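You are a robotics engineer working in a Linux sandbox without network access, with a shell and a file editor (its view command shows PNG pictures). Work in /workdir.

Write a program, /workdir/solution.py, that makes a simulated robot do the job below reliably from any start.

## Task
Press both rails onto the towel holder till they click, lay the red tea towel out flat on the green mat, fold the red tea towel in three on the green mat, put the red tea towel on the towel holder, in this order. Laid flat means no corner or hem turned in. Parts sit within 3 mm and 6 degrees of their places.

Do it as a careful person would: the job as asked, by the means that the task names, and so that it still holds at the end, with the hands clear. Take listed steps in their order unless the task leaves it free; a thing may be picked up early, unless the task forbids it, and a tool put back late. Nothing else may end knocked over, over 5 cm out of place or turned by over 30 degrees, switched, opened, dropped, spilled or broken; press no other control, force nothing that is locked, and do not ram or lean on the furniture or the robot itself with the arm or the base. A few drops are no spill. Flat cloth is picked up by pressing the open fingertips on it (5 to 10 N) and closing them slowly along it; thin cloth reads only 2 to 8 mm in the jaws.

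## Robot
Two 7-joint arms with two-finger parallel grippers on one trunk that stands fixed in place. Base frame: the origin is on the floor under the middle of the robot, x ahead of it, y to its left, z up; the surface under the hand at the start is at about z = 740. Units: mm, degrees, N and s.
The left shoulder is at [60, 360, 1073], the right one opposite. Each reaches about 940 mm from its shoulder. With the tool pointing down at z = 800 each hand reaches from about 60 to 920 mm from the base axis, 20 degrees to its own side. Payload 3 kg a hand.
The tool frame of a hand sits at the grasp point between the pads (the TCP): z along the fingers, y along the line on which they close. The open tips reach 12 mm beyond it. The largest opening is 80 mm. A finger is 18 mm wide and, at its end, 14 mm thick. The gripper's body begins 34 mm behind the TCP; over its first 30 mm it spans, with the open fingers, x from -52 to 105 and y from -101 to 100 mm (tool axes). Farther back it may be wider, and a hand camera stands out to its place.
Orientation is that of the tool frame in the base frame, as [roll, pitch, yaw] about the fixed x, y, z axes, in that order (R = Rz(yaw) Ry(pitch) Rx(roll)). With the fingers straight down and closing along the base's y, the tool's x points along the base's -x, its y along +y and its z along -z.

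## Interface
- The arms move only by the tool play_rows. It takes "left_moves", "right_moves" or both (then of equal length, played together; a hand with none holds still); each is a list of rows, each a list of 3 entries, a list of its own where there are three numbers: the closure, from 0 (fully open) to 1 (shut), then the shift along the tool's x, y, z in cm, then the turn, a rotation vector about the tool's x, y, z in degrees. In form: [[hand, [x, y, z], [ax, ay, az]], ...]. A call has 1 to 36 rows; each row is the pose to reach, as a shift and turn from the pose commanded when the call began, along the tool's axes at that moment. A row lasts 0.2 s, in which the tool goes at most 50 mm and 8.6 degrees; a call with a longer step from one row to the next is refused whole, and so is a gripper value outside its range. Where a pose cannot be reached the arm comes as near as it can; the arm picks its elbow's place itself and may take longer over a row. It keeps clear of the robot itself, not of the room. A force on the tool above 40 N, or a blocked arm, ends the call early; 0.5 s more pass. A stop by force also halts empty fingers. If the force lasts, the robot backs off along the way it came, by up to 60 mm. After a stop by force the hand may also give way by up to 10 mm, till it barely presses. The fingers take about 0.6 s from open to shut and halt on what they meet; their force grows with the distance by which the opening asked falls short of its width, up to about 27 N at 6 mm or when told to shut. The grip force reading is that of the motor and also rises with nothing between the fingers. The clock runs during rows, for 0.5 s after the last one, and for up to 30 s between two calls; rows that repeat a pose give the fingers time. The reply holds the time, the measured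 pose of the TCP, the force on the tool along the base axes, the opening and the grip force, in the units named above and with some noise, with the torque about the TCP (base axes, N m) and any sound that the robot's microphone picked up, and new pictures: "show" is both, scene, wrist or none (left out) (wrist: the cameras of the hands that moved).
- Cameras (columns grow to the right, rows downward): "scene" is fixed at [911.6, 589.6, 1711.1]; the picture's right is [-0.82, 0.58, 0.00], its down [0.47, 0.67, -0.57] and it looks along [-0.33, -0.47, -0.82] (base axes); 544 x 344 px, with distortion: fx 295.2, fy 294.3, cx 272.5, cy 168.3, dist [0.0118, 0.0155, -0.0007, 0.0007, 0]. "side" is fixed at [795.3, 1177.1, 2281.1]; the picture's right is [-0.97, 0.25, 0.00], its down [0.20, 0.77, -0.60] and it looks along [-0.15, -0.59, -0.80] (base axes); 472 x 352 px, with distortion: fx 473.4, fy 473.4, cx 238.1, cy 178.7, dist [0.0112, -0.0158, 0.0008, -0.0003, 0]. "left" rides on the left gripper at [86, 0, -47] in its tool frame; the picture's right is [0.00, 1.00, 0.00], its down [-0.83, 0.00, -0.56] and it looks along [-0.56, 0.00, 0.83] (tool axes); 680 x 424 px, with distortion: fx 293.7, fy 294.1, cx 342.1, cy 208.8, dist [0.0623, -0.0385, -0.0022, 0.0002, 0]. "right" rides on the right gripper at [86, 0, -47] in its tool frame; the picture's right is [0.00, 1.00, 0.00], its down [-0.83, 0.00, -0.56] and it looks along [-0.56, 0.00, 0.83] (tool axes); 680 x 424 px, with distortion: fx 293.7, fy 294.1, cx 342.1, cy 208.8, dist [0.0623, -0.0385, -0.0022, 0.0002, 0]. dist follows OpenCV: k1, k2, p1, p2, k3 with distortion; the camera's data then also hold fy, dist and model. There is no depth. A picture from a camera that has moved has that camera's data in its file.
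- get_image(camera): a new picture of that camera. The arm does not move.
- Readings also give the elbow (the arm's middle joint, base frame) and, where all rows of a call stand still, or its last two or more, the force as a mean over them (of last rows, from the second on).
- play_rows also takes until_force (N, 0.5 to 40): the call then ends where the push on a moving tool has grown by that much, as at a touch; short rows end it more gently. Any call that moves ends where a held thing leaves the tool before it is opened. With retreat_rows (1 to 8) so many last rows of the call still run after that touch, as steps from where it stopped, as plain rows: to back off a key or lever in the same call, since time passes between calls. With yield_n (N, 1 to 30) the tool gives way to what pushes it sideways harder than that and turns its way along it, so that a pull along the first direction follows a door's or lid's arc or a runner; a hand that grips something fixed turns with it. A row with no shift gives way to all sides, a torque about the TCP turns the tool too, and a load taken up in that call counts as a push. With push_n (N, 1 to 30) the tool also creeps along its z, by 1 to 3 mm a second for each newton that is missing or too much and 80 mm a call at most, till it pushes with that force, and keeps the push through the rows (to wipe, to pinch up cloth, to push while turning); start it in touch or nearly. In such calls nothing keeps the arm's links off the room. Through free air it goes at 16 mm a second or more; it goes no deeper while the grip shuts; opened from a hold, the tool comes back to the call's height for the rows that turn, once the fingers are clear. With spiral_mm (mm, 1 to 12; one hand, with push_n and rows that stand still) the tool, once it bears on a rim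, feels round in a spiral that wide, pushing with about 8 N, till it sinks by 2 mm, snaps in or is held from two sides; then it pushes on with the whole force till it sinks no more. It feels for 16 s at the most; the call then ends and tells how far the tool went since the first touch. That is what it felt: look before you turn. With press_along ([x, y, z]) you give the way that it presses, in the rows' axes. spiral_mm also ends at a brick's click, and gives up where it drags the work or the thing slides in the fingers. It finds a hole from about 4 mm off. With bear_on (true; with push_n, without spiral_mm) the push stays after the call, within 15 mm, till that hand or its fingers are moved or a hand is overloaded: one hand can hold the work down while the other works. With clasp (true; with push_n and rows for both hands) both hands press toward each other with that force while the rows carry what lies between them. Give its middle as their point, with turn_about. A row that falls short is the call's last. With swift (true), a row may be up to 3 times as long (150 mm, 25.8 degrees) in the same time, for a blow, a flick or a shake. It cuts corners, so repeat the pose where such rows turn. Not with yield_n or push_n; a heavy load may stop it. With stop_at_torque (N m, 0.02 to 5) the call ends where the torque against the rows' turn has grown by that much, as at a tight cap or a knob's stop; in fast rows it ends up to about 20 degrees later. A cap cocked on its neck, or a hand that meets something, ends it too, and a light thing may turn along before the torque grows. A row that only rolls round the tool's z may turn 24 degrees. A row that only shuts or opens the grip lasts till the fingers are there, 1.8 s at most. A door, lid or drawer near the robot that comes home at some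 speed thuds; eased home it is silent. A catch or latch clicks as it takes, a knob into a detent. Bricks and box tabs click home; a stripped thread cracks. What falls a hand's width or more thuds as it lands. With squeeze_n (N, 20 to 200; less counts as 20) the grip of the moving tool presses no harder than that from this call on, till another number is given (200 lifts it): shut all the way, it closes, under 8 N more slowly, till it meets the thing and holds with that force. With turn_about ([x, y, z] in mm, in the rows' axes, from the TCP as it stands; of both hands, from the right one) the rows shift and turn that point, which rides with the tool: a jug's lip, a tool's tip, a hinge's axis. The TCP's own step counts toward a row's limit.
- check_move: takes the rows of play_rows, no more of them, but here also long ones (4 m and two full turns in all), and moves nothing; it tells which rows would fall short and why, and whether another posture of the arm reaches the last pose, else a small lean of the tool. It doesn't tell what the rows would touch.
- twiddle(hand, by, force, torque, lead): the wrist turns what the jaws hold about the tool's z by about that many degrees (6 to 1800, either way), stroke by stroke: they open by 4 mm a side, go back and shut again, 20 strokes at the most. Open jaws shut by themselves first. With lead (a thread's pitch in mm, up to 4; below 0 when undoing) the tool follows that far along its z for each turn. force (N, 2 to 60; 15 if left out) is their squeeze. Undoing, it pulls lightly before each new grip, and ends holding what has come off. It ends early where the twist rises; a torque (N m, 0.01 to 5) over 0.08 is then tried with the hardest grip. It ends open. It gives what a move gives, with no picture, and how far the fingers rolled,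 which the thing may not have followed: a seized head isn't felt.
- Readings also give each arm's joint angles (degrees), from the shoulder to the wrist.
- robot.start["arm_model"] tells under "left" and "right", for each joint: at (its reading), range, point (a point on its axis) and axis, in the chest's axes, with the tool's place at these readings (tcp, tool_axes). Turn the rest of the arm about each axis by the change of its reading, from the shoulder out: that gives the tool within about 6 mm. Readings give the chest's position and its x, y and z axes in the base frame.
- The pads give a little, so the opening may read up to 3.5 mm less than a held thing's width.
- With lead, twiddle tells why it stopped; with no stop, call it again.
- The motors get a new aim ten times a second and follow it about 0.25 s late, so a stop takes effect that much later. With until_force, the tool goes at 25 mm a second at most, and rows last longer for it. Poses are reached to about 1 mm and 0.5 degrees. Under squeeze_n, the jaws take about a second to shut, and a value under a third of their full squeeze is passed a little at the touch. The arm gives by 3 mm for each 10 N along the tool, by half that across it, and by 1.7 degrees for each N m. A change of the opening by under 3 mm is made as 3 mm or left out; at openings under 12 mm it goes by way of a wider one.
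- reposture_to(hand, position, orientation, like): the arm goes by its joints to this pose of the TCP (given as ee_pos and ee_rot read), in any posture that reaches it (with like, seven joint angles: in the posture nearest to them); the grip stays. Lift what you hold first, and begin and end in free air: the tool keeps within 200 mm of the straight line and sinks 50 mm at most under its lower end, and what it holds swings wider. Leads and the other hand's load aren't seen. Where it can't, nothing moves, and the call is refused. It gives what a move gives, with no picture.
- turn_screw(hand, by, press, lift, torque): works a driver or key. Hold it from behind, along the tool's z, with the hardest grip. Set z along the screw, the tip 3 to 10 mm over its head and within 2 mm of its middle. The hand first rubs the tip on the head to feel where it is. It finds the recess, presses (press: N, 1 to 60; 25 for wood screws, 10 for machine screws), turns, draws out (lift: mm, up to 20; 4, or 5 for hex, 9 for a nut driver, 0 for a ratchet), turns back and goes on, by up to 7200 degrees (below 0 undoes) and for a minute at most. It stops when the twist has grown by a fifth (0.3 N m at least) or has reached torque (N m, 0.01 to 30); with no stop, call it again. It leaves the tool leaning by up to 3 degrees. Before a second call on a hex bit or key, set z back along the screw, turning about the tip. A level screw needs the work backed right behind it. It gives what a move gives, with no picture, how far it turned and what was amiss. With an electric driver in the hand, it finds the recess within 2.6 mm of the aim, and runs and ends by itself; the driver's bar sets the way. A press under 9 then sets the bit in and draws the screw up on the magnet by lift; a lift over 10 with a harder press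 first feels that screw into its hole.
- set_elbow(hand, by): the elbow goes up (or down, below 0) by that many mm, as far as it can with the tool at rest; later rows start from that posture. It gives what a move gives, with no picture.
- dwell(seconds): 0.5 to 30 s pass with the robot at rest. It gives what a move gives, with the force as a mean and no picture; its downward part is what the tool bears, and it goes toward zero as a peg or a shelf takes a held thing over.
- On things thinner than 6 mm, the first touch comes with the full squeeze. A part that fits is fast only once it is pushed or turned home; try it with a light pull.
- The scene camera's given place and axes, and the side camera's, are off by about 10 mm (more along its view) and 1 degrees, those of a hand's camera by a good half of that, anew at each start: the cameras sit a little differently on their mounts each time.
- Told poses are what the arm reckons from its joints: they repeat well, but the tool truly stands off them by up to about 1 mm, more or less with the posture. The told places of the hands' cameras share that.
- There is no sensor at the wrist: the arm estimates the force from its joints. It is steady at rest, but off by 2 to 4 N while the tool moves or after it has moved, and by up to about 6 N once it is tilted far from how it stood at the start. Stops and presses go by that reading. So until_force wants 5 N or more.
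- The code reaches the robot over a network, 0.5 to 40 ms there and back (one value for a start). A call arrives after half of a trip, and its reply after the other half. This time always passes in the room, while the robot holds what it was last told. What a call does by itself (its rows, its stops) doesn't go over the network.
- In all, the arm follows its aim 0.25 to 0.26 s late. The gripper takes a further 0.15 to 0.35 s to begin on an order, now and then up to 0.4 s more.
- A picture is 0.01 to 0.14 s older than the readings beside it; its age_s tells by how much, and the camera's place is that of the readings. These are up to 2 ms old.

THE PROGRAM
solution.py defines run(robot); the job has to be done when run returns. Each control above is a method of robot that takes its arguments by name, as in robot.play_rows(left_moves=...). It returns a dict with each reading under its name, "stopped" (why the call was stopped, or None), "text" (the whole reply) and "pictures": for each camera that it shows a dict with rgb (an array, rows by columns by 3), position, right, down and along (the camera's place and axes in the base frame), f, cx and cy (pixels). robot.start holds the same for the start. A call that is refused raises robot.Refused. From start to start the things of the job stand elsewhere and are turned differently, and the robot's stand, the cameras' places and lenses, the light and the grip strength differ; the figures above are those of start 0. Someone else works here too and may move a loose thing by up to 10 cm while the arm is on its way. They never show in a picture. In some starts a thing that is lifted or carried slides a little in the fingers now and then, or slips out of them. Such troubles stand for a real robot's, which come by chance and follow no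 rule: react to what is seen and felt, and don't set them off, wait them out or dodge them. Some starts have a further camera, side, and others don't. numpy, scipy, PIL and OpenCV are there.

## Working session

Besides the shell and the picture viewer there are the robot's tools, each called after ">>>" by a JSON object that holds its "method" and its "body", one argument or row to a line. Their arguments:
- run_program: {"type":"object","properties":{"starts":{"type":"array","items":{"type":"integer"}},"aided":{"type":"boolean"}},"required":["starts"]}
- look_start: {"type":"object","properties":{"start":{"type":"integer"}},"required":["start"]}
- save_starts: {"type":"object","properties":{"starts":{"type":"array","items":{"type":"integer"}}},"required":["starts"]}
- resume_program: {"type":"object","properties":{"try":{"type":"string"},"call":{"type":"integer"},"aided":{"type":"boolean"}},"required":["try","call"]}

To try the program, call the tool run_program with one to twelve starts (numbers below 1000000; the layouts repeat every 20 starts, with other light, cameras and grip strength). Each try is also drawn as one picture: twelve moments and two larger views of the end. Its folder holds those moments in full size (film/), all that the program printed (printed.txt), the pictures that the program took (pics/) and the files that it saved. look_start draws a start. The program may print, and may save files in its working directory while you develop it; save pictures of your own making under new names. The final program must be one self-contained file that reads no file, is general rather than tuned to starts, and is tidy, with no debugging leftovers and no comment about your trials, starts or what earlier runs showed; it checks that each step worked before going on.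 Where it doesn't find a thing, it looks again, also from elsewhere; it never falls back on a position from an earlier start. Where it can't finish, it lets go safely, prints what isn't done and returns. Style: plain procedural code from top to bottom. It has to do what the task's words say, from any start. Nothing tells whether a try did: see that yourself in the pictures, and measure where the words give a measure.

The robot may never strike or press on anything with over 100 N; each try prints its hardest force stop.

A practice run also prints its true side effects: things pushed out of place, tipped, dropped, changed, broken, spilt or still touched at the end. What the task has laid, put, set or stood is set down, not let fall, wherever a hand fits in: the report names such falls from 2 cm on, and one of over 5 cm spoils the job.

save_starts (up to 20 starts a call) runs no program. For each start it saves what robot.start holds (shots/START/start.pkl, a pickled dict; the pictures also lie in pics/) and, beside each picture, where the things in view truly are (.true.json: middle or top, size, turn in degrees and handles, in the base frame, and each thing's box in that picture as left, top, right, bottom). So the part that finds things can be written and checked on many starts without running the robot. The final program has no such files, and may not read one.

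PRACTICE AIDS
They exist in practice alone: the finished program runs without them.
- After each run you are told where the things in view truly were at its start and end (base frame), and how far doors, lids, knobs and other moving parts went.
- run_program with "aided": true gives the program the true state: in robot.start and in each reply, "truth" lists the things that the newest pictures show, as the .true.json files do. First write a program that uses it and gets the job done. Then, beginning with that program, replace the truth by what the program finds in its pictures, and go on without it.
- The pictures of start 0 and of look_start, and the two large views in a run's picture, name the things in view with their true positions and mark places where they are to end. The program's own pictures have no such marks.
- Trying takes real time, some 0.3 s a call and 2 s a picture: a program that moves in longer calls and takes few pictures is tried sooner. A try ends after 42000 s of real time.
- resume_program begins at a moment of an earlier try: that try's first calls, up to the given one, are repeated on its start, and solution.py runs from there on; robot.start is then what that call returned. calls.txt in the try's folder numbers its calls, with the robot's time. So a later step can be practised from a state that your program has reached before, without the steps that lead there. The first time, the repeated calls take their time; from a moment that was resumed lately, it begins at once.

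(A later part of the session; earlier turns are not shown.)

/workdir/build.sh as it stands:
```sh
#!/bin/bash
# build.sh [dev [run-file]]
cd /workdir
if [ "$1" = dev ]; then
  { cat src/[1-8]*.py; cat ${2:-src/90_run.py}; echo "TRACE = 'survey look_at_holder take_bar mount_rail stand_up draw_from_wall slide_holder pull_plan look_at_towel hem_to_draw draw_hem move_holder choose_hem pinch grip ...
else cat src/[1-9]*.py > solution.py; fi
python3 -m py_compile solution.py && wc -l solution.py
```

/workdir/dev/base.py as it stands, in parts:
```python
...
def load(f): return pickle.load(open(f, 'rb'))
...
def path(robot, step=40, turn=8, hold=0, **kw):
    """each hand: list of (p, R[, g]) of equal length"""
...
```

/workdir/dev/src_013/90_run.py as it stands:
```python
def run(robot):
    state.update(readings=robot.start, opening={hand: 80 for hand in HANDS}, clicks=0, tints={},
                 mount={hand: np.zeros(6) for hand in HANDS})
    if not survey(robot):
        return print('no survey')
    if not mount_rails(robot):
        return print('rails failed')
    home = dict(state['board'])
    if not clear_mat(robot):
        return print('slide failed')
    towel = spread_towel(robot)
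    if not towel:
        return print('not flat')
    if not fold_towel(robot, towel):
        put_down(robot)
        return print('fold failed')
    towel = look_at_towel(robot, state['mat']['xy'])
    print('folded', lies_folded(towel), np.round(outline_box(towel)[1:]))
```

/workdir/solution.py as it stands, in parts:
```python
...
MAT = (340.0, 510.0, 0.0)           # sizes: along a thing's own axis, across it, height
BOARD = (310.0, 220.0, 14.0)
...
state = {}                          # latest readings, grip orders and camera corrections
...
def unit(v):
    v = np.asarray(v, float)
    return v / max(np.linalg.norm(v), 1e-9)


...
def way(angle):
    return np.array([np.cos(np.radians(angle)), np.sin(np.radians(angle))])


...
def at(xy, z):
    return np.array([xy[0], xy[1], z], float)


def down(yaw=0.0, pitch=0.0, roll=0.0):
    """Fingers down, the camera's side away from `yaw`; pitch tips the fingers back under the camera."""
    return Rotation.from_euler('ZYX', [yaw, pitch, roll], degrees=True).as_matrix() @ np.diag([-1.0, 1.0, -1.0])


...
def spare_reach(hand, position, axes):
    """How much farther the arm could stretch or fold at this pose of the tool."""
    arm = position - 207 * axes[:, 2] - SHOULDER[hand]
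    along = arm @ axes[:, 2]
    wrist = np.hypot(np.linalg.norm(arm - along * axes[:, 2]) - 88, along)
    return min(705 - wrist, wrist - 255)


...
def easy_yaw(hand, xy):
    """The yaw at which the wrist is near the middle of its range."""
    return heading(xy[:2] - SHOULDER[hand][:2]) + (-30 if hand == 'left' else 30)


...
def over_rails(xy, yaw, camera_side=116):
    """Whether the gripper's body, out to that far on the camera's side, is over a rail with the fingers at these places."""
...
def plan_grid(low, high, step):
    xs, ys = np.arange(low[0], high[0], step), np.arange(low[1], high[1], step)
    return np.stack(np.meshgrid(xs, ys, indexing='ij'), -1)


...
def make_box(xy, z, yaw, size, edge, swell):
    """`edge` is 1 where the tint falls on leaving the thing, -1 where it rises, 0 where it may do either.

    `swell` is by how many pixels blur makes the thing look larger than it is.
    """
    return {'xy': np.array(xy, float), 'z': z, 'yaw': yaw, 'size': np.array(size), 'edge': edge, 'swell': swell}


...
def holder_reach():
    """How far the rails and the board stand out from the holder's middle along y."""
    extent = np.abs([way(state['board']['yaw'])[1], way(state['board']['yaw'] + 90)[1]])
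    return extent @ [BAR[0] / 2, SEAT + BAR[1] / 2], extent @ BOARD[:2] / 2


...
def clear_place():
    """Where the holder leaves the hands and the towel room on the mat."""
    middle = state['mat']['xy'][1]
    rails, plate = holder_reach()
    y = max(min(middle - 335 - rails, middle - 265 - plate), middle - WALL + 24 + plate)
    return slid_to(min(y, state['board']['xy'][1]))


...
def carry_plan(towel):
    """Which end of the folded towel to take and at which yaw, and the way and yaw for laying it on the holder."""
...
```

```bash
cd /workdir; ls shots | head -50; ls shots/1; python3 - <<'E'
import json,glob
f=sorted(glob.glob('shots/1/*.true.json')+glob.glob('shots/1/pics/*.true.json'))
print(f); print(open(f[0]).read()[:1500])
E
cat dev/hooks.py; ls 057_start143 | head -20; ls runs | tail -14
```

```text
0
1
10
11
12
13
14
15
16
17
18
19
2
3
4
5
6
7
8
9
pics
start.pkl
['shots/1/pics/000_left.true.json', 'shots/1/pics/000_right.true.json', 'shots/1/pics/000_scene.true.json', 'shots/1/pics/000_side.true.json']
{"time_s": 0.0, "things": [{"name": "towel holder", "centre": [644.0, -203.0, 754.0], "size": [220.0, 310.0, 28.0], "yaw": -129.0, "tilt": 0, "foot_top_z": [740.0, 768.0], "box": [-23, 119, 72, 312]}, {"name": "side rail", "centre": [621.0, -231.0, 778.0], "size": [18.0, 220.0, 48.0], "yaw": -129.0, "tilt": 0, "foot_top_z": [754.0, 802.0]}, {"name": "side rail", "centre": [666.0, -175.0, 778.0], "size": [18.0, 220.0, 48.0], "yaw": -129.0, "tilt": 0, "foot_top_z": [754.0, 802.0], "box": [-24, 185, -8, 267]}, {"name": "red tea towel", "centre": [497.0, 426.0, 763.0], "corners": [[441.0, 537.0, 744.0], [427.0, 361.0, 774.0], [559.0, 303.0, 766.0], [537.0, 563.0, 745.0]], "top_z": 805.0, "own_corners": [[532.0, 392.0, 741.0], [559.0, 303.0, 766.0], [416.0, 449.0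, 741.0], [535.0, 562.0, 741.0]], "lies_open": 0.25, "box": [352, -25, 633, 175]}, {"name": "green mat", "top": [620.0, 45.0, 740.0], "size": [510.0, 340.0], "yaw": -90.0}, {"name": "towel holder", "top": [644.0, -203.0, 754.0], "size": [180.0, 310.0], "yaw": -129.0}]}


# ======== development hooks (not part of the final program)
import pickle as _pk, time as _tm, functools as _ft, traceback as _tb
_D = {'n': 0, 'depth': 0, 't0': _tm.time()}
def _fmt(x, d=0):
    if isinstance(x, np.ndarray): return str(np.round(x, 1).tolist()) if x.size < 8 else '<a>'
    if isinstance(x, (float, np.floating)): return ('%.2f' if abs(x) < 2 else '%.1f') % x
    if isinstance(x, dict): return '{' + ' '.join('%s:%s' % (k, _fmt(v, d + 1)) for k, v in x.items() if k not in ('grid', 'mask', 'rim', 'points', 'level', 'stripes', 'paleness', 'size', 'edge', 'swell', 'ends')) + '}'
    if isinstance(x, (list, tuple)): return '(' + ' '.join(_fmt(v, d + 1) for v in x) + ')'
    return str(x) if isinstance(x, (str, int, bool, np.bool_, type(None), np.integer)) else ''
def _log(*a):
    with open('log.txt', 'a') as f: f.write('%6.1f %4d ' % (state.get('readings', {}).get('time_s', 0), _tm.time() - _D['t0']) + '  ' * _D['depth'] + ' '.join(map(str, a)) + '\n')
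def _trace(name):
    fn = globals()[name]
    @_ft.wraps(fn)
    def w(*a, **k):
        _log('>', name, _fmt(a[1:])[:170]); _D['depth'] += 1
        try: r = fn(*a, **k)
        finally: _D['depth'] -= 1
        _log('<', name, _fmt(r)[:260], 'w', gap('left'), gap('right')); return r
    globals()[name] = w
for _n in TRACE:
    if _n in globals(): _trace(_n)
_play = play
def play(robot, rows, **o):
    r = _play(robot, rows, **o); R = state['readings']; _D['calls'] = _D.get('calls', 0) + 1
    odd = [l[:150] for l in R['text'].splitlines() if l.startswith('heard') or 'short' in l or 'reach' in l]
    miss = max(np.linalg.norm(pose(h)[0] - p[-1][0]) for h, p in rows.items())
    with open('joints.txt', 'a') as f:
        for h in rows: f.write('%d %s %s yaw %d tilt %d q %s elbow %s w %s\n' % (_D['calls'], h[0], np.round(pose(h)[0]).astype(int).tolist(), yaw_of(pose(h)[1]), np.degrees(np.arccos(min(-pose(h)[1][2, 2], 1))), np.round(R[h + '_joint angles']).astype(int).tolist(), np.round(R[h + '_elbow']).astype(int).tolist(), gap(h)))
    if odd or R['stopped'] or miss > 14 or 'push_n' in o:
        _log('! call', _D['calls'], o, *['%s %s F%s w%s' % (h[0], _fmt(pose(h)[0]), _fmt(np.array(R[h + '_contact_force'])), gap(h)) for h in rows], 'miss %.0f' % miss, (R['stopped'] or '')[:90], odd)
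    return r
def photo(robot, hand):
    r = robot.get_image(camera=hand); pic = r['pictures'][hand]; _D['n'] += 1; _D['calls'] = _D.get('calls', 0) + 1
    keep = {k: v for k, v in state.items() if k != 'readings'}
    _pk.dump(dict(pic=pic, hand=hand, pose=pose(hand), gap=gap(hand), truth=r.get('truth'), state=keep), open('v%02d.pkl' % _D['n'], 'wb'))
    T = [t for t in r.get('truth') or [] if t['name'] == 'red tea towel']
    _log('photo', 'v%02d' % _D['n'], hand, 'call', _D['calls'], *([T[0].get('lies_open'), np.array(T[0].get('own_corners', [])).astype(int).tolist()] if T else []))
    return make_view(pic, hand, *pose(hand), gap(hand))
_run = run
def run(robot):
    _D['t0'] = _tm.time()
    try: _run(robot)
    except Exception: _log(_tb.format_exc()); print(_tb.format_exc()[-400:])
def peek(robot, tag, cam='scene'):
    r = robot.get_image(camera=cam); _D['calls'] = _D.get('calls', 0) + 1; _D['p'] = _D.get('p', 0) + 1
    cv2.imwrite('p%02d.png' % _D['p'], r['pictures'][cam]['rgb'][..., ::-1])
    T = [t for t in r.get('truth') or [] if t['name'] == 'red tea towel']
    _log('peek p%02d' % _D['p'], tag, 'call', _D['calls'], 'w', gap('left'), gap('right'), *([T[0].get('lies_open'), np.array(T[0].get('own_corners', [])).astype(int).tolist()] if T else []))
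class Late(Exception): pass
LIMIT = globals().get('LIMIT', 5400)
_play2 = play
def play(robot, rows, **o):
    if _tm.time() - _D['t0'] > LIMIT: raise Late()
    return _play2(robot, rows, **o)
_raise = raise_elbow
def raise_elbow(robot, hand):
    before = state['readings']; _raise(robot, hand)
    if state['readings'] is not before:
        _D['calls'] = _D.get('calls', 0) + 1
        _log('! elbow', hand, _fmt(pose(hand)[0]), before[hand + '_elbow'], state['readings'][hand + '_elbow'])
_unroll = unroll
def unroll(robot, hand, *a):
    before = state['readings'][hand + '_joint angles']; r = _unroll(robot, hand, *a)
    if r: _D['calls'] = _D.get('calls', 0) + 1
    if r or abs(before[4]) > 115: _log('! unroll', hand, r, before, state['readings'][hand + '_joint angles'])
    return r
_hl2 = hang_and_lay
def hang_and_lay(robot, *a):
    r = _hl2(robot, *a)
    if a[1] < 240 and globals().get('CLOSE', True): photo(robot, 'left'); photo(robot, 'right')
    return r
056_start138
056_start139
057_start140
057_start141
057_start142
057_start143
057_start144
057_start147
057_start148
057_start149
057_start150
057_start153
057_start158
057_start159ls: cannot access '057_start143': No such file or directory
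```

```bash
cd /workdir; for s in 143 147 159; do echo == $s; grep -n -i "stop" runs/057_start$s/log.txt 2>/dev/null | head -12; grep -n -i "stop" 057_start$s/log.txt 2>/dev/null | cut -c1-260 | head -20; done
```

```text
== 143
17:  23.7   24     ! call 18 {'until_force': 6} r [439.4, -343.8, 787.2] F[0.2, 0.0, -2.4] w18.0 miss 18 stopped in row 11 (right hand): the force on the tool changed by as much as was asked; the ['heard: snap']
26:  41.0   40     ! call 29 {'until_force': 6} r [460.9, -144.3, 786.5] F[-0.2, -2.0, -1.2] w18.0 miss 18 stopped in row 11 (right hand): the force on the tool changed by as much as was asked; the ['heard: snap']
68: 112.4  176         ! call 59 {'until_force': 5} l [370.7, 219.6, 1040.4] F[-2.6, -2.7, -1.1] w4.0 r [369.2, -118.9, 1041.0] F[-1.1, 3.9, -0.6] w7.0 miss 71 stopped in row 4 (left hand): the force on the tool changed by as much as was asked; the c []
98: 168.6  332         ! call 79 {'until_force': 5} l [371.6, 228.8, 1040.3] F[-3.0, -1.0, -1.3] w4.5 r [370.2, -127.8, 1040.7] F[0.5, 0.8, -0.7] w4.5 miss 62 stopped in row 5 (left hand): the force on the tool changed by as much as was asked; the c []
128: 222.1  494         ! call 99 {'until_force': 5} l [369.3, 261.5, 1039.9] F[-2.2, 0.3, -0.3] w4.2 r [369.8, -160.5, 1040.2] F[0.0, 2.6, -2.8] w0.0 miss 30 stopped in row 8 (right hand): the held thing left the tool; the commanded pose is now the []
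164: 296.2  710         ! call 130 {'until_force': 5} l [368.9, 223.9, 1040.4] F[-3.1, -5.3, -0.4] w3.5 r [370.7, -121.5, 1041.4] F[0.7, 4.3, -0.6] w2.2 miss 69 stopped in row 6 (left hand): the force on the tool changed by as much as was asked; the c []
194: 349.9  831         ! call 150 {'until_force': 5} l [369.6, 257.0, 1039.7] F[-1.9, -3.6, -0.6] w2.5 r [369.0, -155.3, 1040.6] F[-0.8, 2.9, -0.7] w3.5 miss 35 stopped in row 11 (left hand): the force on the tool changed by as much as was asked; the  []
214: 383.7  898         ! call 162 {'until_force': 5} l [845.2, 162.6, 1154.8] F[0.0, -1.0, -1.5] w3.0 r [844.6, -70.8, 1154.8] F[0.9, 0.4, -0.6] w8.5 miss 15 stopped in row 7 (left hand): the force on the tool changed by as much as was asked; the c []
245: 437.8 1014         ! call 184 {'until_force': 5} l [370.5, 276.5, 1040.9] F[-0.4, -3.4, -0.8] w5.5 r [369.7, -176.5, 1039.8] F[-1.0, 4.6, -2.0] w3.0 miss 14 stopped in row 8 (left hand): the force on the tool changed by as much as was asked; the c []
264: 467.8 1084     ! call 196 {'until_force': 5} l [723.7, 216.5, 1019.5] F[-0.6, -1.1, -1.6] w3.5 r [723.8, -124.3, 1020.5] F[-1.8, 0.9, -1.3] w3.0 miss 47 stopped in row 6 (right hand): the force on the tool changed by as much as was asked; the  []
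293: 507.9 1165     ! call 218 {'until_force': 5} l [425.3, 246.4, 1020.7] F[-1.2, -4.2, -1.3] w2.5 r [426.4, -154.2, 1020.9] F[0.1, 2.8, -1.0] w2.8 miss 17 stopped in row 3 (left hand): the force on the tool changed by as much as was asked; the c []
352: 606.0 1351     ! call 262 {'until_force': 5} l [405.0, 247.3, 1019.8] F[-1.9, -2.7, -0.4] w3.0 r [404.6, -155.4, 1020.1] F[-1.4, 2.0, -0.8] w2.8 miss 16 stopped in row 3 (left hand): the force on the tool changed by as much as was asked; the c []
== 147
17:  26.3   26     ! call 18 {'until_force': 6} r [534.2, -392.0, 787.7] F[0.5, -0.3, 0.8] w17.9 miss 19 stopped in row 11 (right hand): the force on the tool changed by as much as was asked; the []
27:  46.1   45     ! call 30 {'until_force': 6} r [633.7, -218.2, 800.0] F[0.2, 0.2, 0.1] w17.9 miss 31 stopped in row 8 (right hand): the force on the tool changed by as much as was asked; the  []
69: 120.0  208         ! call 59 {'until_force': 5} l [369.9, 262.0, 1039.9] F[0.1, -0.6, 0.8] w3.1 r [369.8, -160.4, 1041.4] F[1.2, 2.3, -1.0] w3.1 miss 30 stopped in row 9 (left hand): the force on the tool changed by as much as was asked; the c []
88: 154.4  291     ! call 71 {'until_force': 5} l [674.6, 228.5, 1020.3] F[-0.1, -1.9, -0.1] w2.6 r [675.3, -138.9, 1020.5] F[1.1, 3.1, -0.9] w2.9 miss 33 stopped in row 6 (left hand): the force on the tool changed by as much as was asked; the c []
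107: 186.6  371     ! call 85 {'until_force': 5} l [475.7, 255.0, 1020.6] F[1.1, -0.9, -0.8] w2.9 r [474.4, -165.6, 1019.7] F[0.8, 2.4, 0.5] w5.2 miss 7 stopped in row 6 (right hand): the force on the tool changed by as much as was asked; the  []
137: 246.2  512         ! call 105 {'until_force': 5} l [370.3, 250.2, 1040.5] F[-0.4, -2.1, -1.0] w4.4 r [370.8, -148.6, 1040.9] F[2.2, 2.8, -2.6] w3.6 miss 41 stopped in row 5 (left hand): the force on the tool changed by as much as was asked; the c []
156: 276.1  589     ! call 117 {'until_force': 5} l [745.2, 257.1, 1019.5] F[0.2, -1.9, -0.4] w3.1 r [744.2, -167.0, 1019.9] F[1.3, 3.5, -1.8] w2.6 miss 5 stopped in row 5 (left hand): the force on the tool changed by as much as was asked; the c []
202: 350.9  744     ! call 147 {'until_force': 5} l [475.0, 258.0, 1020.6] F[0.5, -2.4, -1.1] w2.9 r [475.3, -168.9, 1020.3] F[0.4, 2.8, -0.2] w4.2 miss 4 stopped in row 4 (left hand): the force on the tool changed by as much as was asked; the c []
229: 412.3  888         ! call 167 {'until_force': 5} l [370.7, 288.0, 1040.4] F[0.7, -1.8, 0.5] w2.9 r [370.0, -188.0, 1040.2] F[2.6, 3.9, -1.0] w3.1 miss 2 stopped in row 8 (left hand): the force on the tool changed by as much as was asked; the c []
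245: 434.4  928       ! call 176 {'push_n': 8} l [669.7, 219.4, 754.5] F[0.0, 1.3, 0.8] w8.8 miss 4 stopped in row 8 (left hand): the held thing left the tool; the commanded pose is now the  []
260: 461.6  999         ! call 188 {'until_force': 5} l [370.1, 252.8, 1040.0] F[0.0, -0.7, -0.8] w2.9 r [369.2, -152.9, 1040.0] F[1.3, 3.5, -0.2] w8.6 miss 37 stopped in row 5 (left hand): the force on the tool changed by as much as was asked; the c []
280: 502.6 1085         ! call 200 {'until_force': 5} l [845.8, 168.5, 1155.2] F[0.3, -2.9, -0.5] w2.1 r [845.0, -79.7, 1154.9] F[-0.4, 2.7, 0.1] w3.1 miss 8 stopped in row 4 (right hand): the force on the tool changed by as much as was asked; the  []
== 159
17:  24.0   29     ! call 18 {'until_force': 6} r [734.4, -553.8, 787.8] F[0.3, 2.2, 0.5] w18.0 miss 19 stopped in row 11 (right hand): the force on the tool changed by as much as was asked; the []
27:  43.4   48     ! call 30 {'until_force': 6} r [642.2, -375.8, 801.0] F[0.2, 1.1, 0.1] w18.0 miss 32 stopped in row 8 (right hand): the force on the tool changed by as much as was asked; the  []
29:  47.3   53     ! call 33 {'until_force': 6} r [639.8, -375.1, 801.0] F[1.0, 0.2, -1.4] w18.0 miss 32 stopped in row 2 (right hand): the force on the tool changed by as much as was asked; the  []
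31:  51.3   59     ! call 36 {'until_force': 6} r [640.6, -377.5, 799.8] F[-0.8, 0.6, -0.7] w18.0 miss 31 stopped in row 2 (right hand): the force on the tool changed by as much as was asked; the  []
33:  55.8   65     ! call 39 {'until_force': 6} r [642.9, -374.5, 788.2] F[0.0, -0.7, -0.7] w18.0 miss 19 stopped in row 5 (right hand): the force on the tool changed by as much as was asked; the  []
77: 129.3  217         ! call 69 {'until_force': 5} l [370.6, 240.6, 1039.8] F[-0.3, -2.5, -1.1] w4.0 r [369.6, -140.1, 1040.0] F[-0.6, 4.9, 0.2] w3.2 miss 50 stopped in row 6 (right hand): the force on the tool changed by as much as was asked; the  []
96: 158.0  282     ! call 81 {'until_force': 5} l [723.6, 211.0, 1019.5] F[0.9, -2.0, 0.4] w2.8 r [724.4, -210.5, 1020.4] F[1.5, 1.7, 0.7] w4.0 miss 7 stopped in row 6 (left hand): the force on the tool changed by as much as was asked; the c []
115: 186.1  340     ! call 95 {'until_force': 5} l [405.1, 209.7, 1020.2] F[-0.9, -2.0, -1.0] w2.8 r [404.3, -209.6, 1019.9] F[-0.8, 4.1, -1.3] w3.6 miss 7 stopped in row 4 (right hand): the force on the tool changed by as much as was asked; the  []
134: 215.0  406     ! call 107 {'until_force': 5} l [688.8, 205.4, 1020.5] F[-0.8, -2.2, -0.8] w2.4 r [689.5, -206.1, 1019.6] F[0.0, 3.4, -0.3] w6.4 miss 12 stopped in row 5 (right hand): the force on the tool changed by as much as was asked; the  []
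155: 254.5  482         ! call 121 {'until_force': 5} l [845.4, 126.9, 1155.0] F[0.2, -1.0, -0.8] w2.8 r [844.8, -126.7, 1154.9] F[2.8, -0.1, -1.1] w10.8 miss 5 stopped in row 8 (right hand): the force on the tool changed by as much as was asked; the  []
175: 299.1  553     ! call 135 {'until_force': 5} l [745.7, 159.6, 1021.0] F[0.1, -3.1, -0.3] w2.8 r [745.5, -268.8, 1019.7] F[0.6, 2.6, -1.1] w2.8 miss 3 stopped in row 10 (right hand): the force on the tool changed by as much as was asked; the []
204: 347.6  642     ! call 157 {'until_force': 5} l [390.8, 158.8, 1019.9] F[0.4, -3.8, -0.3] w3.2 r [390.8, -267.6, 1020.3] F[0.5, 6.6, -0.3] w2.4 miss 4 stopped in row 4 (left hand): the force on the tool changed by as much as was asked; the c []
```

```bash
cd /workdir; cat > dev/hard.py <<'E'
import re,glob,sys,numpy as np,ast
rows=[]
for d in sorted(glob.glob('runs/0[45][0-9]_start*')):
    try: L=open(d+'/log.txt').read().splitlines(); J=open(d+'/joints.txt').read().splitlines()
    except Exception: continue
    jj={}
    for l in J:
        m=re.match(r'(\d+) (\w) (\[.*?\]) yaw (-?\d+) tilt (\d+) q (\[.*?\]) elbow (\[.*?\])',l)
        if m: jj[int(m[1]),m[2]]=(ast.literal_eval(m[3]),int(m[4]),int(m[5]),ast.literal_eval(m[6]),ast.literal_eval(m[7]))
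    for l in L:
        m=re.search(r"! call (\d+) \{'push_n': (\d+)\}",l)
        if not m: continue
        c=int(m[1])
        hard=re.search(r'stopped in row (\d+) \((\w+) hand\): (.*)',l)
        for h in 'lr':
            if (c,h) in jj and ((c-1,h) in jj):
                st = hard and hard[2][0]==h and 'held thing' not in hard[3]
                rows.append((d[5:],c,h,int(m[2]),bool(st),jj[c-1,h],(hard[1],hard[3][:70]) if st else None))
print(len(rows))
for r in rows:
    if r[4] and r[3]<12: print(r)
import pickle; pickle.dump(rows,open('/tmp/hard.pkl','wb'))
E
python3 dev/hard.py | cut -c1-260
```

```text
2528
('045_start44', 49, 'l', 8, True, ([346, 314, 757], -48, 15, [12, 14, -4, 163, -30, 17, -10], [216, 333, 1359]), ('3', 'the force on the tool passed its limit at 65 N (the readings []'))
('045_start44', 53, 'l', 8, True, ([435, 367, 756], -8, 9, [3, 20, -3, 152, -1, 18, -8], [245, 355, 1342]), ('6', 'the force on the tool passed its limit at 46 N (the readings []'))
('045_start44', 201, 'l', 8, True, ([436, 415, 756], -31, 9, [-62, 31, 45, 147, -62, 33, 8], [213, 521, 1313]), ('5', 'the force on the tool passed its limit at 56 N (the readings []'))
('045_start49', 215, 'r', 8, True, ([370, -312, 756], -269, 29, [6, 18, 9, 156, -67, 35, -11], [232, -331, 1349]), ('5', 'the force on the tool passed its limit at 55 N (the reading []'))
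('045_start49', 234, 'r', 7, True, ([379, -248, 756], -8, 15, [4, 18, 12, 156, 8, 20, 18], [233, -330, 1348]), ('5', 'the force on the tool passed its limit at 58 N (the reading []'))
('045_start50', 110, 'l', 8, True, ([454, 448, 755], -90, 15, [-16, 22, 4, 147, 43, 19, -144], [250, 409, 1334]), ('5', 'the force on the tool passed its limit at 90 N (the readings []'))
('045_start52', 48, 'l', 8, True, ([398, 481, 756], -83, 18, [20, 25, -36, 150, 71, 35, -166], [258, 341, 1332]), ('5', 'the force on the tool passed its limit at 50 N (the readings []'))
('045_start52', 141, 'r', 8, True, ([387, -187, 755], 71, 9, [60, 22, -24, 154, 13, 15, -48], [184, -215, 1338]), ('5', 'the force on the tool passed its limit at 49 N (the reading []'))
('045_start53', 172, 'r', 8, True, ([409, -208, 756], -267, 15, [41, 21, -16, 151, -30, 17, -37], [216, -253, 1340]), ('5', 'the force on the tool passed its limit at 58 N (the reading []'))
('045_start58', 59, 'l', 8, True, ([371, 245, 755], -25, 9, [14, 17, 4, 159, -9, 14, 2], [224, 312, 1351]), ('5', 'the force on the tool passed its limit at 49 N (the readings []'))
('050_start63', 173, 'r', 8, True, ([367, -160, 759], -268, 15, [4, 22, 26, 150, -53, 28, -12], [244, -312, 1339]), ('5', 'the force on the tool passed its limit at 53 N (the reading []'))
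('050_start63', 245, 'r', 8, True, ([373, -158, 758], 77, 10, [18, 20, 11, 152, -37, 19, -13], [230, -288, 1342]), ('5', 'the force on the tool passed its limit at 48 N (the reading []'))
('050_start63', 278, 'r', 8, True, ([368, -161, 757], -269, 9, [16, 20, 12, 152, -46, 18, -18], [231, -293, 1343]), ('3', 'the force on the tool passed its limit at 52 N (the reading []'))
('050_start65', 117, 'r', 8, True, ([414, -258, 758], -268, 20, [10, 20, 6, 150, -56, 26, -22], [240, -319, 1343]), ('5', 'the force on the tool passed its limit at 57 N (the reading []'))
('050_start72', 247, 'r', 8, True, ([358, -156, 758], 78, 9, [9, 20, 20, 152, -45, 20, -6], [237, -305, 1342]), ('9', 'the force on the tool passed its limit at 52 N (the reading []'))
('050_start76', 230, 'r', 8, True, ([362, -307, 759], 89, 29, [0, 17, 15, 156, -67, 36, -10], [229, -338, 1352]), ('4', 'the force on the tool passed its limit at 64 N (the reading []'))
('050_start76', 246, 'r', 7, True, ([356, -258, 758], 0, 15, [2, 16, 14, 160, 2, 19, 14], [224, -334, 1355]), ('4', 'the force on the tool passed its limit at 56 N (the reading []'))
('050_start76', 252, 'r', 7, True, ([355, -260, 758], 0, 14, [3, 16, 13, 160, 2, 19, 14], [222, -334, 1355]), ('5', 'the force on the tool passed its limit at 56 N (the reading []'))
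('050_start76', 258, 'r', 8, True, ([381, -302, 759], 89, 25, [2, 17, 10, 155, -65, 31, -15], [230, -339, 1351]), ('5', 'the force on the tool passed its limit at 76 N (the reading []'))
('050_start78', 59, 'l', 8, True, ([375, 248, 757], -10, 9, [12, 17, 6, 159, -2, 14, 9], [224, 316, 1352]), ('6', 'the force on the tool passed its limit at 58 N (the readings []'))
('050_start78', 93, 'r', 8, True, ([350, -222, 758], 63, 15, [9, 17, 13, 157, -38, 22, -5], [223, -315, 1352]), ('4', 'the force on the tool passed its limit at 76 N (the reading []'))
('050_start78', 200, 'r', 8, True, ([377, -205, 758], -269, 15, [-6, 21, 28, 152, -60, 28, -12], [246, -340, 1341]), ('7', 'the force on the tool passed its limit at 51 N (the reading []'))
('052_start76', 72, 'r', 7, True, ([305, -257, 759], 0, 19, [8, 13, 12, 165, 11, 22, 9], [206, -322, 1363]), ('5', 'the force on the tool passed its limit at 42 N (the reading []'))
('055_start109', 123, 'l', 8, True, ([439, 254, 757], -50, 10, [24, 21, -7, 149, -10, 19, -24], [238, 293, 1338]), ('9', 'the force on the tool passed its limit at 56 N (the readings []'))
('055_start118', 152, 'l', 7, True, ([288, 103, 758], 14, 15, [63, 18, -12, 154, 52, 22, 16], [155, 211, 1348]), ('12', 'the force on the tool passed its limit at 54 N (the reading []'))
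('057_start143', 526, 'l', 8, True, ([468, 253, 757], -92, 9, [52, 27, -29, 147, 17, 13, -84], [220, 220, 1321]), ('5', 'the force on the tool passed its limit at 64 N (the readings []'))
('057_start143', 527, 'l', 8, True, ([469, 254, 756], -92, 9, [51, 27, -28, 147, 17, 13, -84], [222, 221, 1321]), ('3', 'the force on the tool passed its limit at 52 N (the readings []'))
('057_start143', 646, 'l', 8, True, ([480, 252, 758], -91, 9, [48, 27, -27, 145, 12, 14, -79], [228, 228, 1320]), ('5', 'the force on the tool passed its limit at 60 N (the readings []'))
('057_start147', 225, 'l', 8, True, ([447, 253, 757], -83, 9, [56, 26, -31, 150, 22, 14, -78], [208, 215, 1325]), ('9', 'the force on the tool passed its limit at 48 N (the readings []'))
('057_start159', 466, 'l', 8, True, ([385, 149, 757], -92, 9, [70, 24, -28, 152, 16, 14, -65], [164, 190, 1332]), ('5', 'the force on the tool passed its limit at 62 N (the readings []'))
('057_start159', 467, 'l', 8, True, ([384, 148, 756], -92, 9, [69, 24, -27, 152, 17, 13, -66], [166, 190, 1331]), ('1', 'the force on the tool passed its limit at 66 N (the readings []'))
```

```bash
cd /workdir; python3 - <<'E'
import pickle,numpy as np
rows=[r for r in pickle.load(open('/tmp/hard.pkl','rb')) if r[3]<12 and r[5][0][2]<765]
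S={'l':np.array([60,360]),'r':np.array([60,-360])}
d=np.array([np.linalg.norm(np.array(r[5][0][:2])-S[r[2]]) for r in rows]); q=np.array([r[5][3] for r in rows]); st=np.array([r[4] for r in rows]); tilt=np.array([r[5][2] for r in rows])
print(len(rows))
def tab(name,v,edges):
    print(name)
    for a,b in zip(edges,edges[1:]):
        m=(v>=a)&(v<b); print('  %4d..%4d n=%4d stops %d'%(a,b,m.sum(),st[m].sum()))
tab('dist',d,[0,300,340,370,385,400,415,430,445,460,500,900])
tab('q4',q[:,3],[0,130,140,143,145,147,149,151,154,158,170])
tab('q6',q[:,5],[-90,10,13,15,17,19,22,26,30,40,120])
print('q4>=143 table by q6')
for a,b in ((0,14),(14,17),(17,21),(21,27),(27,60)):
    print(a,b,[ '%d/%d'%(st[m].sum(),m.sum()) for m in [(q[:,5]>=a)&(q[:,5]<b)&(q[:,3]>=c)&(q[:,3]<e) for c,e in ((0,135),(135,140),(140,144),(144,148),(148,152),(152,170))]])
E
grep -h "passed its limit" runs/057_start143/calls.txt runs/057_start143/printed.txt | head -3; sed -n '520,530p' runs/057_start143/calls.txt | cut -c1-400
```

```text
2284
dist
     0.. 300 n=   4 stops 2
   300.. 340 n=  25 stops 9
   340.. 370 n=  26 stops 8
   370.. 385 n=  19 stops 4
   385.. 400 n=  64 stops 3
   400.. 415 n=  73 stops 2
   415.. 430 n=  94 stops 2
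   430.. 445 n=  79 stops 1
   445.. 460 n=  83 stops 0
   460.. 500 n= 209 stops 0
   500.. 900 n=1608 stops 0
q4
     0.. 130 n=1487 stops 0
   130.. 140 n= 327 stops 0
   140.. 143 n= 124 stops 0
   143.. 145 n=  56 stops 0
   145.. 147 n=  84 stops 1
   147.. 149 n=  65 stops 4
   149.. 151 n=  57 stops 5
   151.. 154 n=  48 stops 8
   154.. 158 n=  21 stops 7
   158.. 170 n=  14 stops 6
q6
   -90..  10 n=  15 stops 0
    10..  13 n=  30 stops 0
    13..  15 n= 107 stops 8
    15..  17 n= 137 stops 1
    17..  19 n= 159 stops 4
    19..  22 n= 267 stops 7
    22..  26 n= 302 stops 3
    26..  30 n= 271 stops 3
    30..  40 n= 645 stops 5
    40.. 120 n= 351 stops 0
q4>=143 table by q6
0 14 ['0/1', '0/0', '0/33', '2/24', '0/18', '1/7']
14 17 ['0/9', '0/60', '0/32', '1/56', '1/28', '4/18']
17 21 ['0/173', '0/35', '0/46', '1/38', '2/38', '8/16']
21 27 ['0/355', '0/38', '0/25', '0/22', '1/14', '3/13']
27 60 ['0/1101', '0/27', '0/13', '1/9', '2/6', '4/12']
520 1227.4 s play_rows
521 1227.4 s get_image
522 1228.6 s play_rows
523 1228.6 s get_image
524 1232.0 s play_rows
525 1233.5 s play_rows
526 1234.9 s play_rows
527 1237.5 s play_rows
528 1238.4 s play_rows
529 1241.5 s play_rows
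530 1242.9 s play_rows
```

```bash
cd /workdir; python3 - <<'E'
import re,glob,ast,numpy as np
S={'l':np.array([60,360]),'r':np.array([60,-360])}
out=[]
for d in sorted(glob.glob('runs/05[2-7]_start*')):
    try: L=open(d+'/log.txt').read().splitlines(); J=open(d+'/joints.txt').read().splitlines()
    except Exception: continue
    jj={}
    for l in J:
        m=re.match(r'(\d+) (\w) (\[.*?\]) yaw (-?\d+) tilt (\d+)',l)
        if m: jj[int(m[1]),m[2]]=(ast.literal_eval(m[3]),int(m[5]))
    for l in L:
        m=re.search(r"! call (\d+) \{'push_n': (\d+)\}",l)
        if not m or 'stopped' in l or int(m[2]) not in (7,8): continue
        for h,p,F,w in re.findall(r' ([lr]) (\[.*?\]) F(\[.*?\]) w([\d.]+)',l):
            c=int(m[1]); p=ast.literal_eval(p); F=ast.literal_eval(F)
            if (c,h) not in jj or (c-1,h) not in jj: continue
            t=np.radians(jj[c,h][1]+0.5)
            out.append((int(m[2]),np.linalg.norm(np.array(p[:2])-S[h]),p[2]-12*np.cos(t)-9*np.sin(t)-740,F[2],float(w),jj[c-1,h][0][2]-12*np.cos(t)-9*np.sin(t)-740))
o=np.array(out); o=o[o[:,2]<12]
for n in (7,8):
  for a,b in ((0,400),(400,450),(450,520),(520,620),(620,900)):
    m=(o[:,0]==n)&(o[:,1]>=a)&(o[:,1]<b)
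    print(n,a,b,m.sum(),'tip z',np.percentile(o[m,2],[5,25,50,75,95]).round(1),'F',np.percentile(o[m,3],[5,25,50,75,95]).round(1),'start',np.percentile(o[m,5],[5,50,95]).round(1))
E
```

```text
7 0 400 43 tip z [0.4 1.9 2.  2.2 2.5] F [0.7 1.8 3.5 4.4 5.9] start [3.1 4.  4.7]
7 400 450 98 tip z [1.6 1.8 1.9 2.2 3.1] F [2.8 4.1 5.  5.8 6.8] start [3.3 4.3 5.3]
7 450 520 60 tip z [1.4 1.8 2.  2.2 3.1] F [2.9 4.3 5.3 7.1 9.2] start [3.3 4.3 4.9]
7 520 620 4 tip z [1.6 1.7 1.8 2.  2.5] F [5.  6.1 7.2 8.1 9. ] start [3.1 3.9 4.8]
7 620 900 159 tip z [1.3 1.8 2.  2.3 2.8] F [5.5 6.6 7.4 8.1 9.4] start [2.9 3.9 4.9]
8 0 400 23 tip z [1.9 3.1 3.5 4.6 7.8] F [ 2.4  7.6  8.1  9.  19.6] start [3.7 4.7 5.7]
8 400 450 87 tip z [1.4 1.9 2.4 3.4 5.6] F [ 3.2  6.2  7.8  8.6 13.4] start [3.2 4.3 5.3]
8 450 520 129 tip z [1.6 1.8 2.1 2.5 4.2] F [ 4.9  7.1  8.   8.6 15.2] start [3.  3.9 4.9]
8 520 620 255 tip z [1.5 1.8 2.1 2.6 4.3] F [6.9 7.7 8.  8.4 9.4] start [2.9 3.9 4.9]
8 620 900 327 tip z [1.4 1.9 2.4 3.3 5.1] F [7.  7.7 8.  8.4 9.4] start [2.9 3.9 4.9]
```

```bash
cd /workdir; ./build.sh; cat > dev/plans.py <<'E'
import json,glob,numpy as np,itertools,sys
sys.path.insert(0,'.')
import solution as S
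from solution import *
for n in range(20):
    T={}
    for f in glob.glob('shots/%d/pics/*.true.json'%n):
        for t in json.load(open(f))['things']:
            if 'top' in t: T[t['name']]=t
    mat=T['green mat']; b=T['towel holder']
    state.clear(); state.update(mat=make_box(mat['top'][:2],740,mat['yaw']+90,MAT,1,0), board=make_box(b['top'][:2],747,b['yaw']+90,BOARD,0,0))
    state['home']=state['board']['xy'].copy()
    m=state['mat']['xy']; c=m+[np.clip(520-m[0],-50,50),80]
    state['board']['xy']=clear_place()
    short=max(state['home'][1]+holder_reach()[1]+20-(c[1]-140),0)
    state['board']['xy']=state['home']+short*unit(state['board']['xy']-state['home'])
    B=state['board']
    state['rails']=[dict(xy=B['xy']+s*100*way(B['yaw']+90),yaw=B['yaw']) for s in (1,-1)]
    pts=plan_grid(c-[77,140],c+[77,140],1.5).reshape(-1,2)
    towel=dict(points=pts,rim=pts,xy=c)
    grip,outward,yaw,onward,last=carry_plan(towel)
    end=B['xy']+145*onward; begin=B['xy']-200*onward
    print(n,m,'board',B['xy'].round(),round(B['yaw']),'short %d'%short,'| grip',grip.round(),'yaw %d'%yaw,'strain %d %d'%(yaw-easy_yaw('right',grip),last-easy_yaw('right',end)),'spare',[int(spare_reach('right',at(xy,z),down(0))) for xy,z in ((grip,760),(grip,850),(begin,1019),(end,774))],'rails',over_rails(grip,yaw)[0],
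      '| right end over rails',[bool(over_rails(c-[0,109],y)[0]) for y in (0,180)])
E
python3 dev/plans.py; grep -n "scoop\|carry_stack" runs/057_start141/log.txt | cut -c1-220
```

```text
1588 solution.py
0 [470.  -5.] board [ 476. -335.] 220 short 0 | grip [520. 183.] yaw 0 strain -79 -92 spare [72, 81, -7, 206] rails False | right end over rails [False, False]
1 [620.  45.] board [ 643. -218.] -39 short 15 | grip [570. 233.] yaw 0 strain -79 -5 spare [3, 10, 36, 191] rails False | right end over rails [True, True]
2 [570. -55.] board [ 544. -363.] 91 short 0 | grip [520. 133.] yaw 0 strain -77 -45 spare [109, 118, 210, 169] rails False | right end over rails [False, False]
375: 622.6 1132     > carry_stack ({xy:[590.5, 135.1] opened:0.33 cut_off:False})
376: 622.6 1132       > scoop ([589.5, 242.4] [-0.0, 1.0] 0.88)
380: 630.3 1137       < scoop False w 14.1 0.0
381: 630.3 1137     < carry_stack False w 14.1 0.0
387: 634.9 1141     > carry_stack ({xy:[590.7, 135.0] opened:0.33 cut_off:False})
388: 634.9 1141       > scoop ([589.5, 242.4] [-0.0, 1.0] 0.86)
390: 637.2 1142       < scoop False w 14.1 79.9
391: 637.2 1142     < carry_stack False w 14.1 79.9
397: 639.9 1145     > carry_stack ({xy:[590.6, 135.1] opened:0.33 cut_off:False})
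398: 639.9 1145       > scoop ([589.5, 242.4] [-0.0, 1.0] 0.88)
400: 642.4 1146       < scoop False w 14.1 79.5
401: 642.4 1146     < carry_stack False w 14.1 79.5
555: 881.5 1566     > carry_stack ({xy:[588.6, 117.4] opened:0.33 cut_off:False})
556: 881.5 1566       > scoop ([583.0, 218.4] [-0.1, 1.0] 3.3)
558: 892.1 1588       < scoop True w 14.1 4.4
561: 907.6 1628     < carry_stack True w 14.1 70.3Traceback (most recent call last):
  File "/workdir/dev/plans.py", line 10, in <module>
    mat=T['green mat']; b=T['towel holder']
                          ~^^^^^^^^^^^^^^^^
KeyError: 'towel holder'
```

```bash
cd /workdir; sed -n '355,402p' runs/057_start141/log.txt | cut -c1-330; grep -E "^(2[5-9][0-9]) " runs/057_start141/joints.txt | tail -40 | cut -c1-150
```

```text
 598.5 1112     ! unroll right True [-10.3, 59.8, 52.0, 89.0, -53.1, 58.5, -32.7] [-5.5, -10.8, 4.1, 134.4, 0.2, 81.4, -1.8]
 601.8 1114     photo v49 left call 272 0.36 [[664, 270, 741], [670, 9, 742], [521, -2, 743], [513, 268, 754]]
 601.8 1114   < look_at_towel {xy:[588.5, 133.6] opened:0.33 cut_off:False} w 14.1 14.1
 601.8 1114   > lies_folded ()
 601.8 1114   < lies_folded True w 14.1 14.1
 601.8 1114   > stow_towel ({xy:[588.5, 133.6] opened:0.33 cut_off:False})
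 601.8 1114     > move_holder ([643.0, -213.2])
 601.8 1114       > slide_holder ([643.0, -213.2])
 601.8 1114         > pull_plan ()
 601.8 1114         < pull_plan ([619.4, -284.7] [0.7, 0.7] [23.1, 170.6] <a>) w 14.1 14.1
 617.8 1128         > look_at_holder ()
 619.7 1130           photo v50 right call 278 0.36 [[664, 270, 741], [670, 9, 742], [521, -2, 743], [513, 268, 754]]
 619.7 1130         < look_at_holder True w 14.1 14.1
 619.7 1130       < slide_holder True w 14.1 14.1
 619.7 1130     < move_holder True w 14.1 14.1
 619.7 1130     > look_at_towel ([588.5, 133.6] right)
 622.6 1132       photo v51 right call 280 0.36 [[664, 270, 741], [670, 9, 742], [521, -2, 743], [513, 268, 754]]
 622.6 1132     < look_at_towel {xy:[590.5, 135.1] opened:0.33 cut_off:False} w 14.1 14.1
 622.6 1132     > lies_folded (25)
 622.6 1132     < lies_folded True w 14.1 14.1
 622.6 1132     > carry_stack ({xy:[590.5, 135.1] opened:0.33 cut_off:False})
 622.6 1132       > scoop ([589.5, 242.4] [-0.0, 1.0] 0.88)
 626.2 1135         ! call 282 {} r [586.9, 240.2, 810.3] F[0.0, 0.5, -1.5] w79.9 miss 53  ['right hand out of reach, approached as far as the arm can: row 1 (row 1: the arm is stretched; short by 26.0 mm and 0.0 degrees)']
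 629.1 1136         ! call 283 {'push_n': 10} r [586.5, 238.7, 788.7] F[0.4, 0.0, 0.0] w40.0 miss 22  ['right hand out of reach, approached as far as the arm can: row 7 (row 7: the arm is stretched; short by 0.0 mm and 0.0 degrees)']
 630.3 1137         ! call 284 {} r [586.4, 238.6, 788.7] F[-0.4, -0.6, -0.7] w0.0 miss 56  ['right hand out of reach, approached as far as the arm can: row 1 (row 1: the arm is stretched; short by 20.0 mm and 0.0 degrees)']
 630.3 1137       < scoop False w 14.1 0.0
 630.3 1137     < carry_stack False w 14.1 0.0
 632.6 1139     > look_at_towel ([590.5, 135.1] right)
 634.9 1141       photo v52 right call 288 0.36 [[664, 270, 741], [670, 9, 742], [521, -2, 743], [513, 268, 754]]
 634.9 1141     < look_at_towel {xy:[590.7, 135.0] opened:0.33 cut_off:False} w 14.1 13.7
 634.9 1141     > lies_folded (25)
 634.9 1141     < lies_folded True w 14.1 13.7
 634.9 1141     > carry_stack ({xy:[590.7, 135.0] opened:0.33 cut_off:False})
 634.9 1141       > scoop ([589.5, 242.4] [-0.0, 1.0] 0.86)
 637.2 1142         ! call 289 {} r [588.5, 241.9, 854.2] F[0.9, 0.2, -1.4] w79.9 miss 44  ['right hand out of reach, approached as far as the arm can: row 8 (row 8: the arm is stretched; short by 4.0 mm and 0.0 degrees)']
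 637.2 1142       < scoop False w 14.1 79.9
 637.2 1142     < carry_stack False w 14.1 79.9
 637.2 1142     > look_at_towel ([590.7, 135.0] right)
 639.9 1145       photo v53 right call 291 0.36 [[664, 270, 741], [670, 9, 742], [521, -2, 743], [513, 268, 754]]
 639.9 1145     < look_at_towel {xy:[590.6, 135.1] opened:0.33 cut_off:False} w 14.1 14.1
 639.9 1145     > lies_folded (25)
 639.9 1145     < lies_folded True w 14.1 14.1
 639.9 1145     > carry_stack ({xy:[590.6, 135.1] opened:0.33 cut_off:False})
 639.9 1145       > scoop ([589.5, 242.4] [-0.0, 1.0] 0.88)
 642.4 1146         ! call 292 {} r [587.5, 241.6, 839.7] F[1.6, 1.5, -0.7] w79.5 miss 30  ['right hand out of reach, approached as far as the arm can: row 9 (row 9: the arm is stretched; short by 30.0 mm and 0.0 degrees)']
 642.4 1146       < scoop False w 14.1 79.5
 642.4 1146     < carry_stack False w 14.1 79.5
 642.4 1146   < stow_towel {xy:[590.6, 135.1] opened:0.33 cut_off:False} w 14.1 79.5
261 r [476, 119, 756] yaw 0 tilt 19 q [24, 46, 26, 108, -71, 33, 102] elbow [301, -214, 1238] w 3.3
261 l [734, 121, 754] yaw -179 tilt 0 q [29, 56, -12, 82, 14, 43, -167] elbow [336, 227, 1185] w 3.0
262 l [732, 122, 761] yaw -179 tilt 0 q [29, 54, -12, 83, 14, 44, -167] elbow [334, 228, 1190] w 3.0
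262 r [476, 117, 764] yaw 0 tilt 19 q [23, 45, 27, 109, -70, 33, 102] elbow [299, -217, 1244] w 3.0
263 l [672, 251, 1060] yaw -89 tilt 0 q [42, 16, -35, 103, 10, 64, -87] elbow [204, 295, 1359] w 3.0
263 r [675, 0, 1059] yaw 89 tilt 0 q [-10, 48, 63, 74, -42, 82, -40] elbow [328, -331, 1257] w 3.0
264 l [673, 264, 1060] yaw -90 tilt 0 q [41, 16, -35, 103, 10, 64, -87] elbow [205, 298, 1359] w 3.0
264 r [672, -14, 1061] yaw -270 tilt 0 q [-12, 46, 64, 77, -41, 81, -40] elbow [323, -342, 1266] w 1.9
266 l [612, 264, 764] yaw -90 tilt 0 q [34, 37, -21, 121, 28, 27, -100] elbow [285, 246, 1281] w 3.0
266 r [613, -13, 764] yaw 89 tilt 0 q [-10, 60, 49, 98, -58, 50, -26] elbow [368, -354, 1181] w 1.9
268 l [659, 265, 822] yaw -90 tilt 0 q [35, 35, -26, 114, 24, 37, -97] elbow [278, 253, 1291] w 30.0
268 r [660, -14, 822] yaw -270 tilt 0 q [-10, 60, 52, 89, -53, 58, -33] elbow [366, -350, 1188] w 30.0
269 r [660, -15, 900] yaw -269 tilt 0 q [-13, 53, 56, 90, -48, 64, -35] elbow [348, -355, 1227] w 30.0
271 l [654, 106, 1138] yaw 0 tilt 19 q [45, 37, -41, 60, 27, 109, 12] elbow [268, 227, 1287] w 14.1
271 r [440, -370, 1030] yaw 0 tilt 25 q [-6, -11, 4, 134, 0, 82, -2] elbow [83, -356, 1399] w 14.1
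273 l [441, 480, 1029] yaw 0 tilt 24 q [48, -16, -59, 131, -17, 83, -2] elbow [80, 443, 1388] w 14.1
273 r [621, -285, 836] yaw 47 tilt 19 q [-13, 24, 21, 132, 25, 11, -67] elbow [262, -376, 1329] w 11.1
274 r [619, -284, 772] yaw 47 tilt 20 q [-15, 35, 23, 130, 25, 3, -70] elbow [303, -392, 1289] w 11.1
275 r [652, -101, 773] yaw 47 tilt 19 q [18, 41, 8, 114, 25, 8, -48] elbow [312, -269, 1259] w 11.5
276 r [644, -109, 850] yaw 47 tilt 20 q [18, 29, 6, 120, 23, 13, -46] elbow [271, -281, 1310] w 11.1
277 r [691, -163, 1018] yaw 46 tilt 23 q [30, 39, -13, 69, -3, 94, -29] elbow [295, -249, 1270] w 14.1
279 r [532, 133, 1153] yaw 0 tilt 6 q [51, 28, -8, 66, 9, 91, 42] elbow [211, -196, 1312] w 14.1
281 r [587, 240, 810] yaw 0 tilt 2 q [51, 81, -7, 24, 6, 77, 48] elbow [273, -115, 1040] w 79.9
282 r [587, 240, 810] yaw 0 tilt 2 q [51, 81, -7, 24, 6, 77, 48] elbow [273, -115, 1040] w 79.9
283 r [586, 239, 789] yaw 0 tilt 2 q [51, 81, -7, 27, 5, 74, 47] elbow [272, -114, 1039] w 40.0
284 r [586, 239, 789] yaw 0 tilt 2 q [51, 83, -7, 23, 5, 75, 48] elbow [273, -116, 1028] w 0.0
285 r [586, 239, 789] yaw 0 tilt 2 q [51, 83, -7, 23, 5, 75, 48] elbow [273, -116, 1028] w 59.6
286 r [587, 238, 858] yaw 0 tilt 2 q [50, 69, -1, 40, 0, 73, 48] elbow [272, -115, 1111] w 59.6
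287 r [534, 135, 1154] yaw 0 tilt 6 q [44, 29, 1, 64, 4, 91, 45] elbow [222, -201, 1308] w 13.7
289 r [588, 242, 854] yaw 0 tilt 2 q [49, 76, 0, 26, -1, 79, 48] elbow [274, -113, 1068] w 79.9
290 r [536, 135, 1153] yaw 0 tilt 6 q [44, 30, 1, 64, 4, 91, 45] elbow [222, -201, 1307] w 14.1
292 r [588, 242, 840] yaw 0 tilt 2 q [50, 77, -1, 27, 0, 78, 48] elbow [273, -113, 1063] w 79.5
293 l [650, 134, 1133] yaw 0 tilt 23 q [44, 39, -43, 59, 29, 113, 8] elbow [276, 232, 1282] w 14.1
293 r [438, -370, 1029] yaw 0 tilt 24 q [15, -12, -16, 135, -3, 81, 2] elbow [80, -378, 1398] w 14.4
295 l [439, 480, 1031] yaw 0 tilt 24 q [51, -18, -62, 131, -19, 84, 0] elbow [77, 455, 1385] w 14.1
295 r [652, -315, 834] yaw 43 tilt 20 q [18, 36, -11, 103, -6, 59, -32] elbow [303, -300, 1283] w 11.5
296 r [652, -316, 773] yaw 43 tilt 20 q [17, 42, -11, 102, -6, 53, -31] elbow [326, -295, 1252] w 11.5
297 r [606, -494, 771] yaw 42 tilt 19 q [6, 38, -16, 113, -8, 43, -44] elbow [317, -357, 1274] w 11.8
298 r [615, -486, 849] yaw 43 tilt 20 q [7, 29, -17, 113, -9, 52, -45] elbow [284, -356, 1310] w 11.5
299 r [662, -346, 1019] yaw 43 tilt 22 q [16, 23, -12, 93, -9, 82, -36] elbow [257, -321, 1331] w 14.4
```

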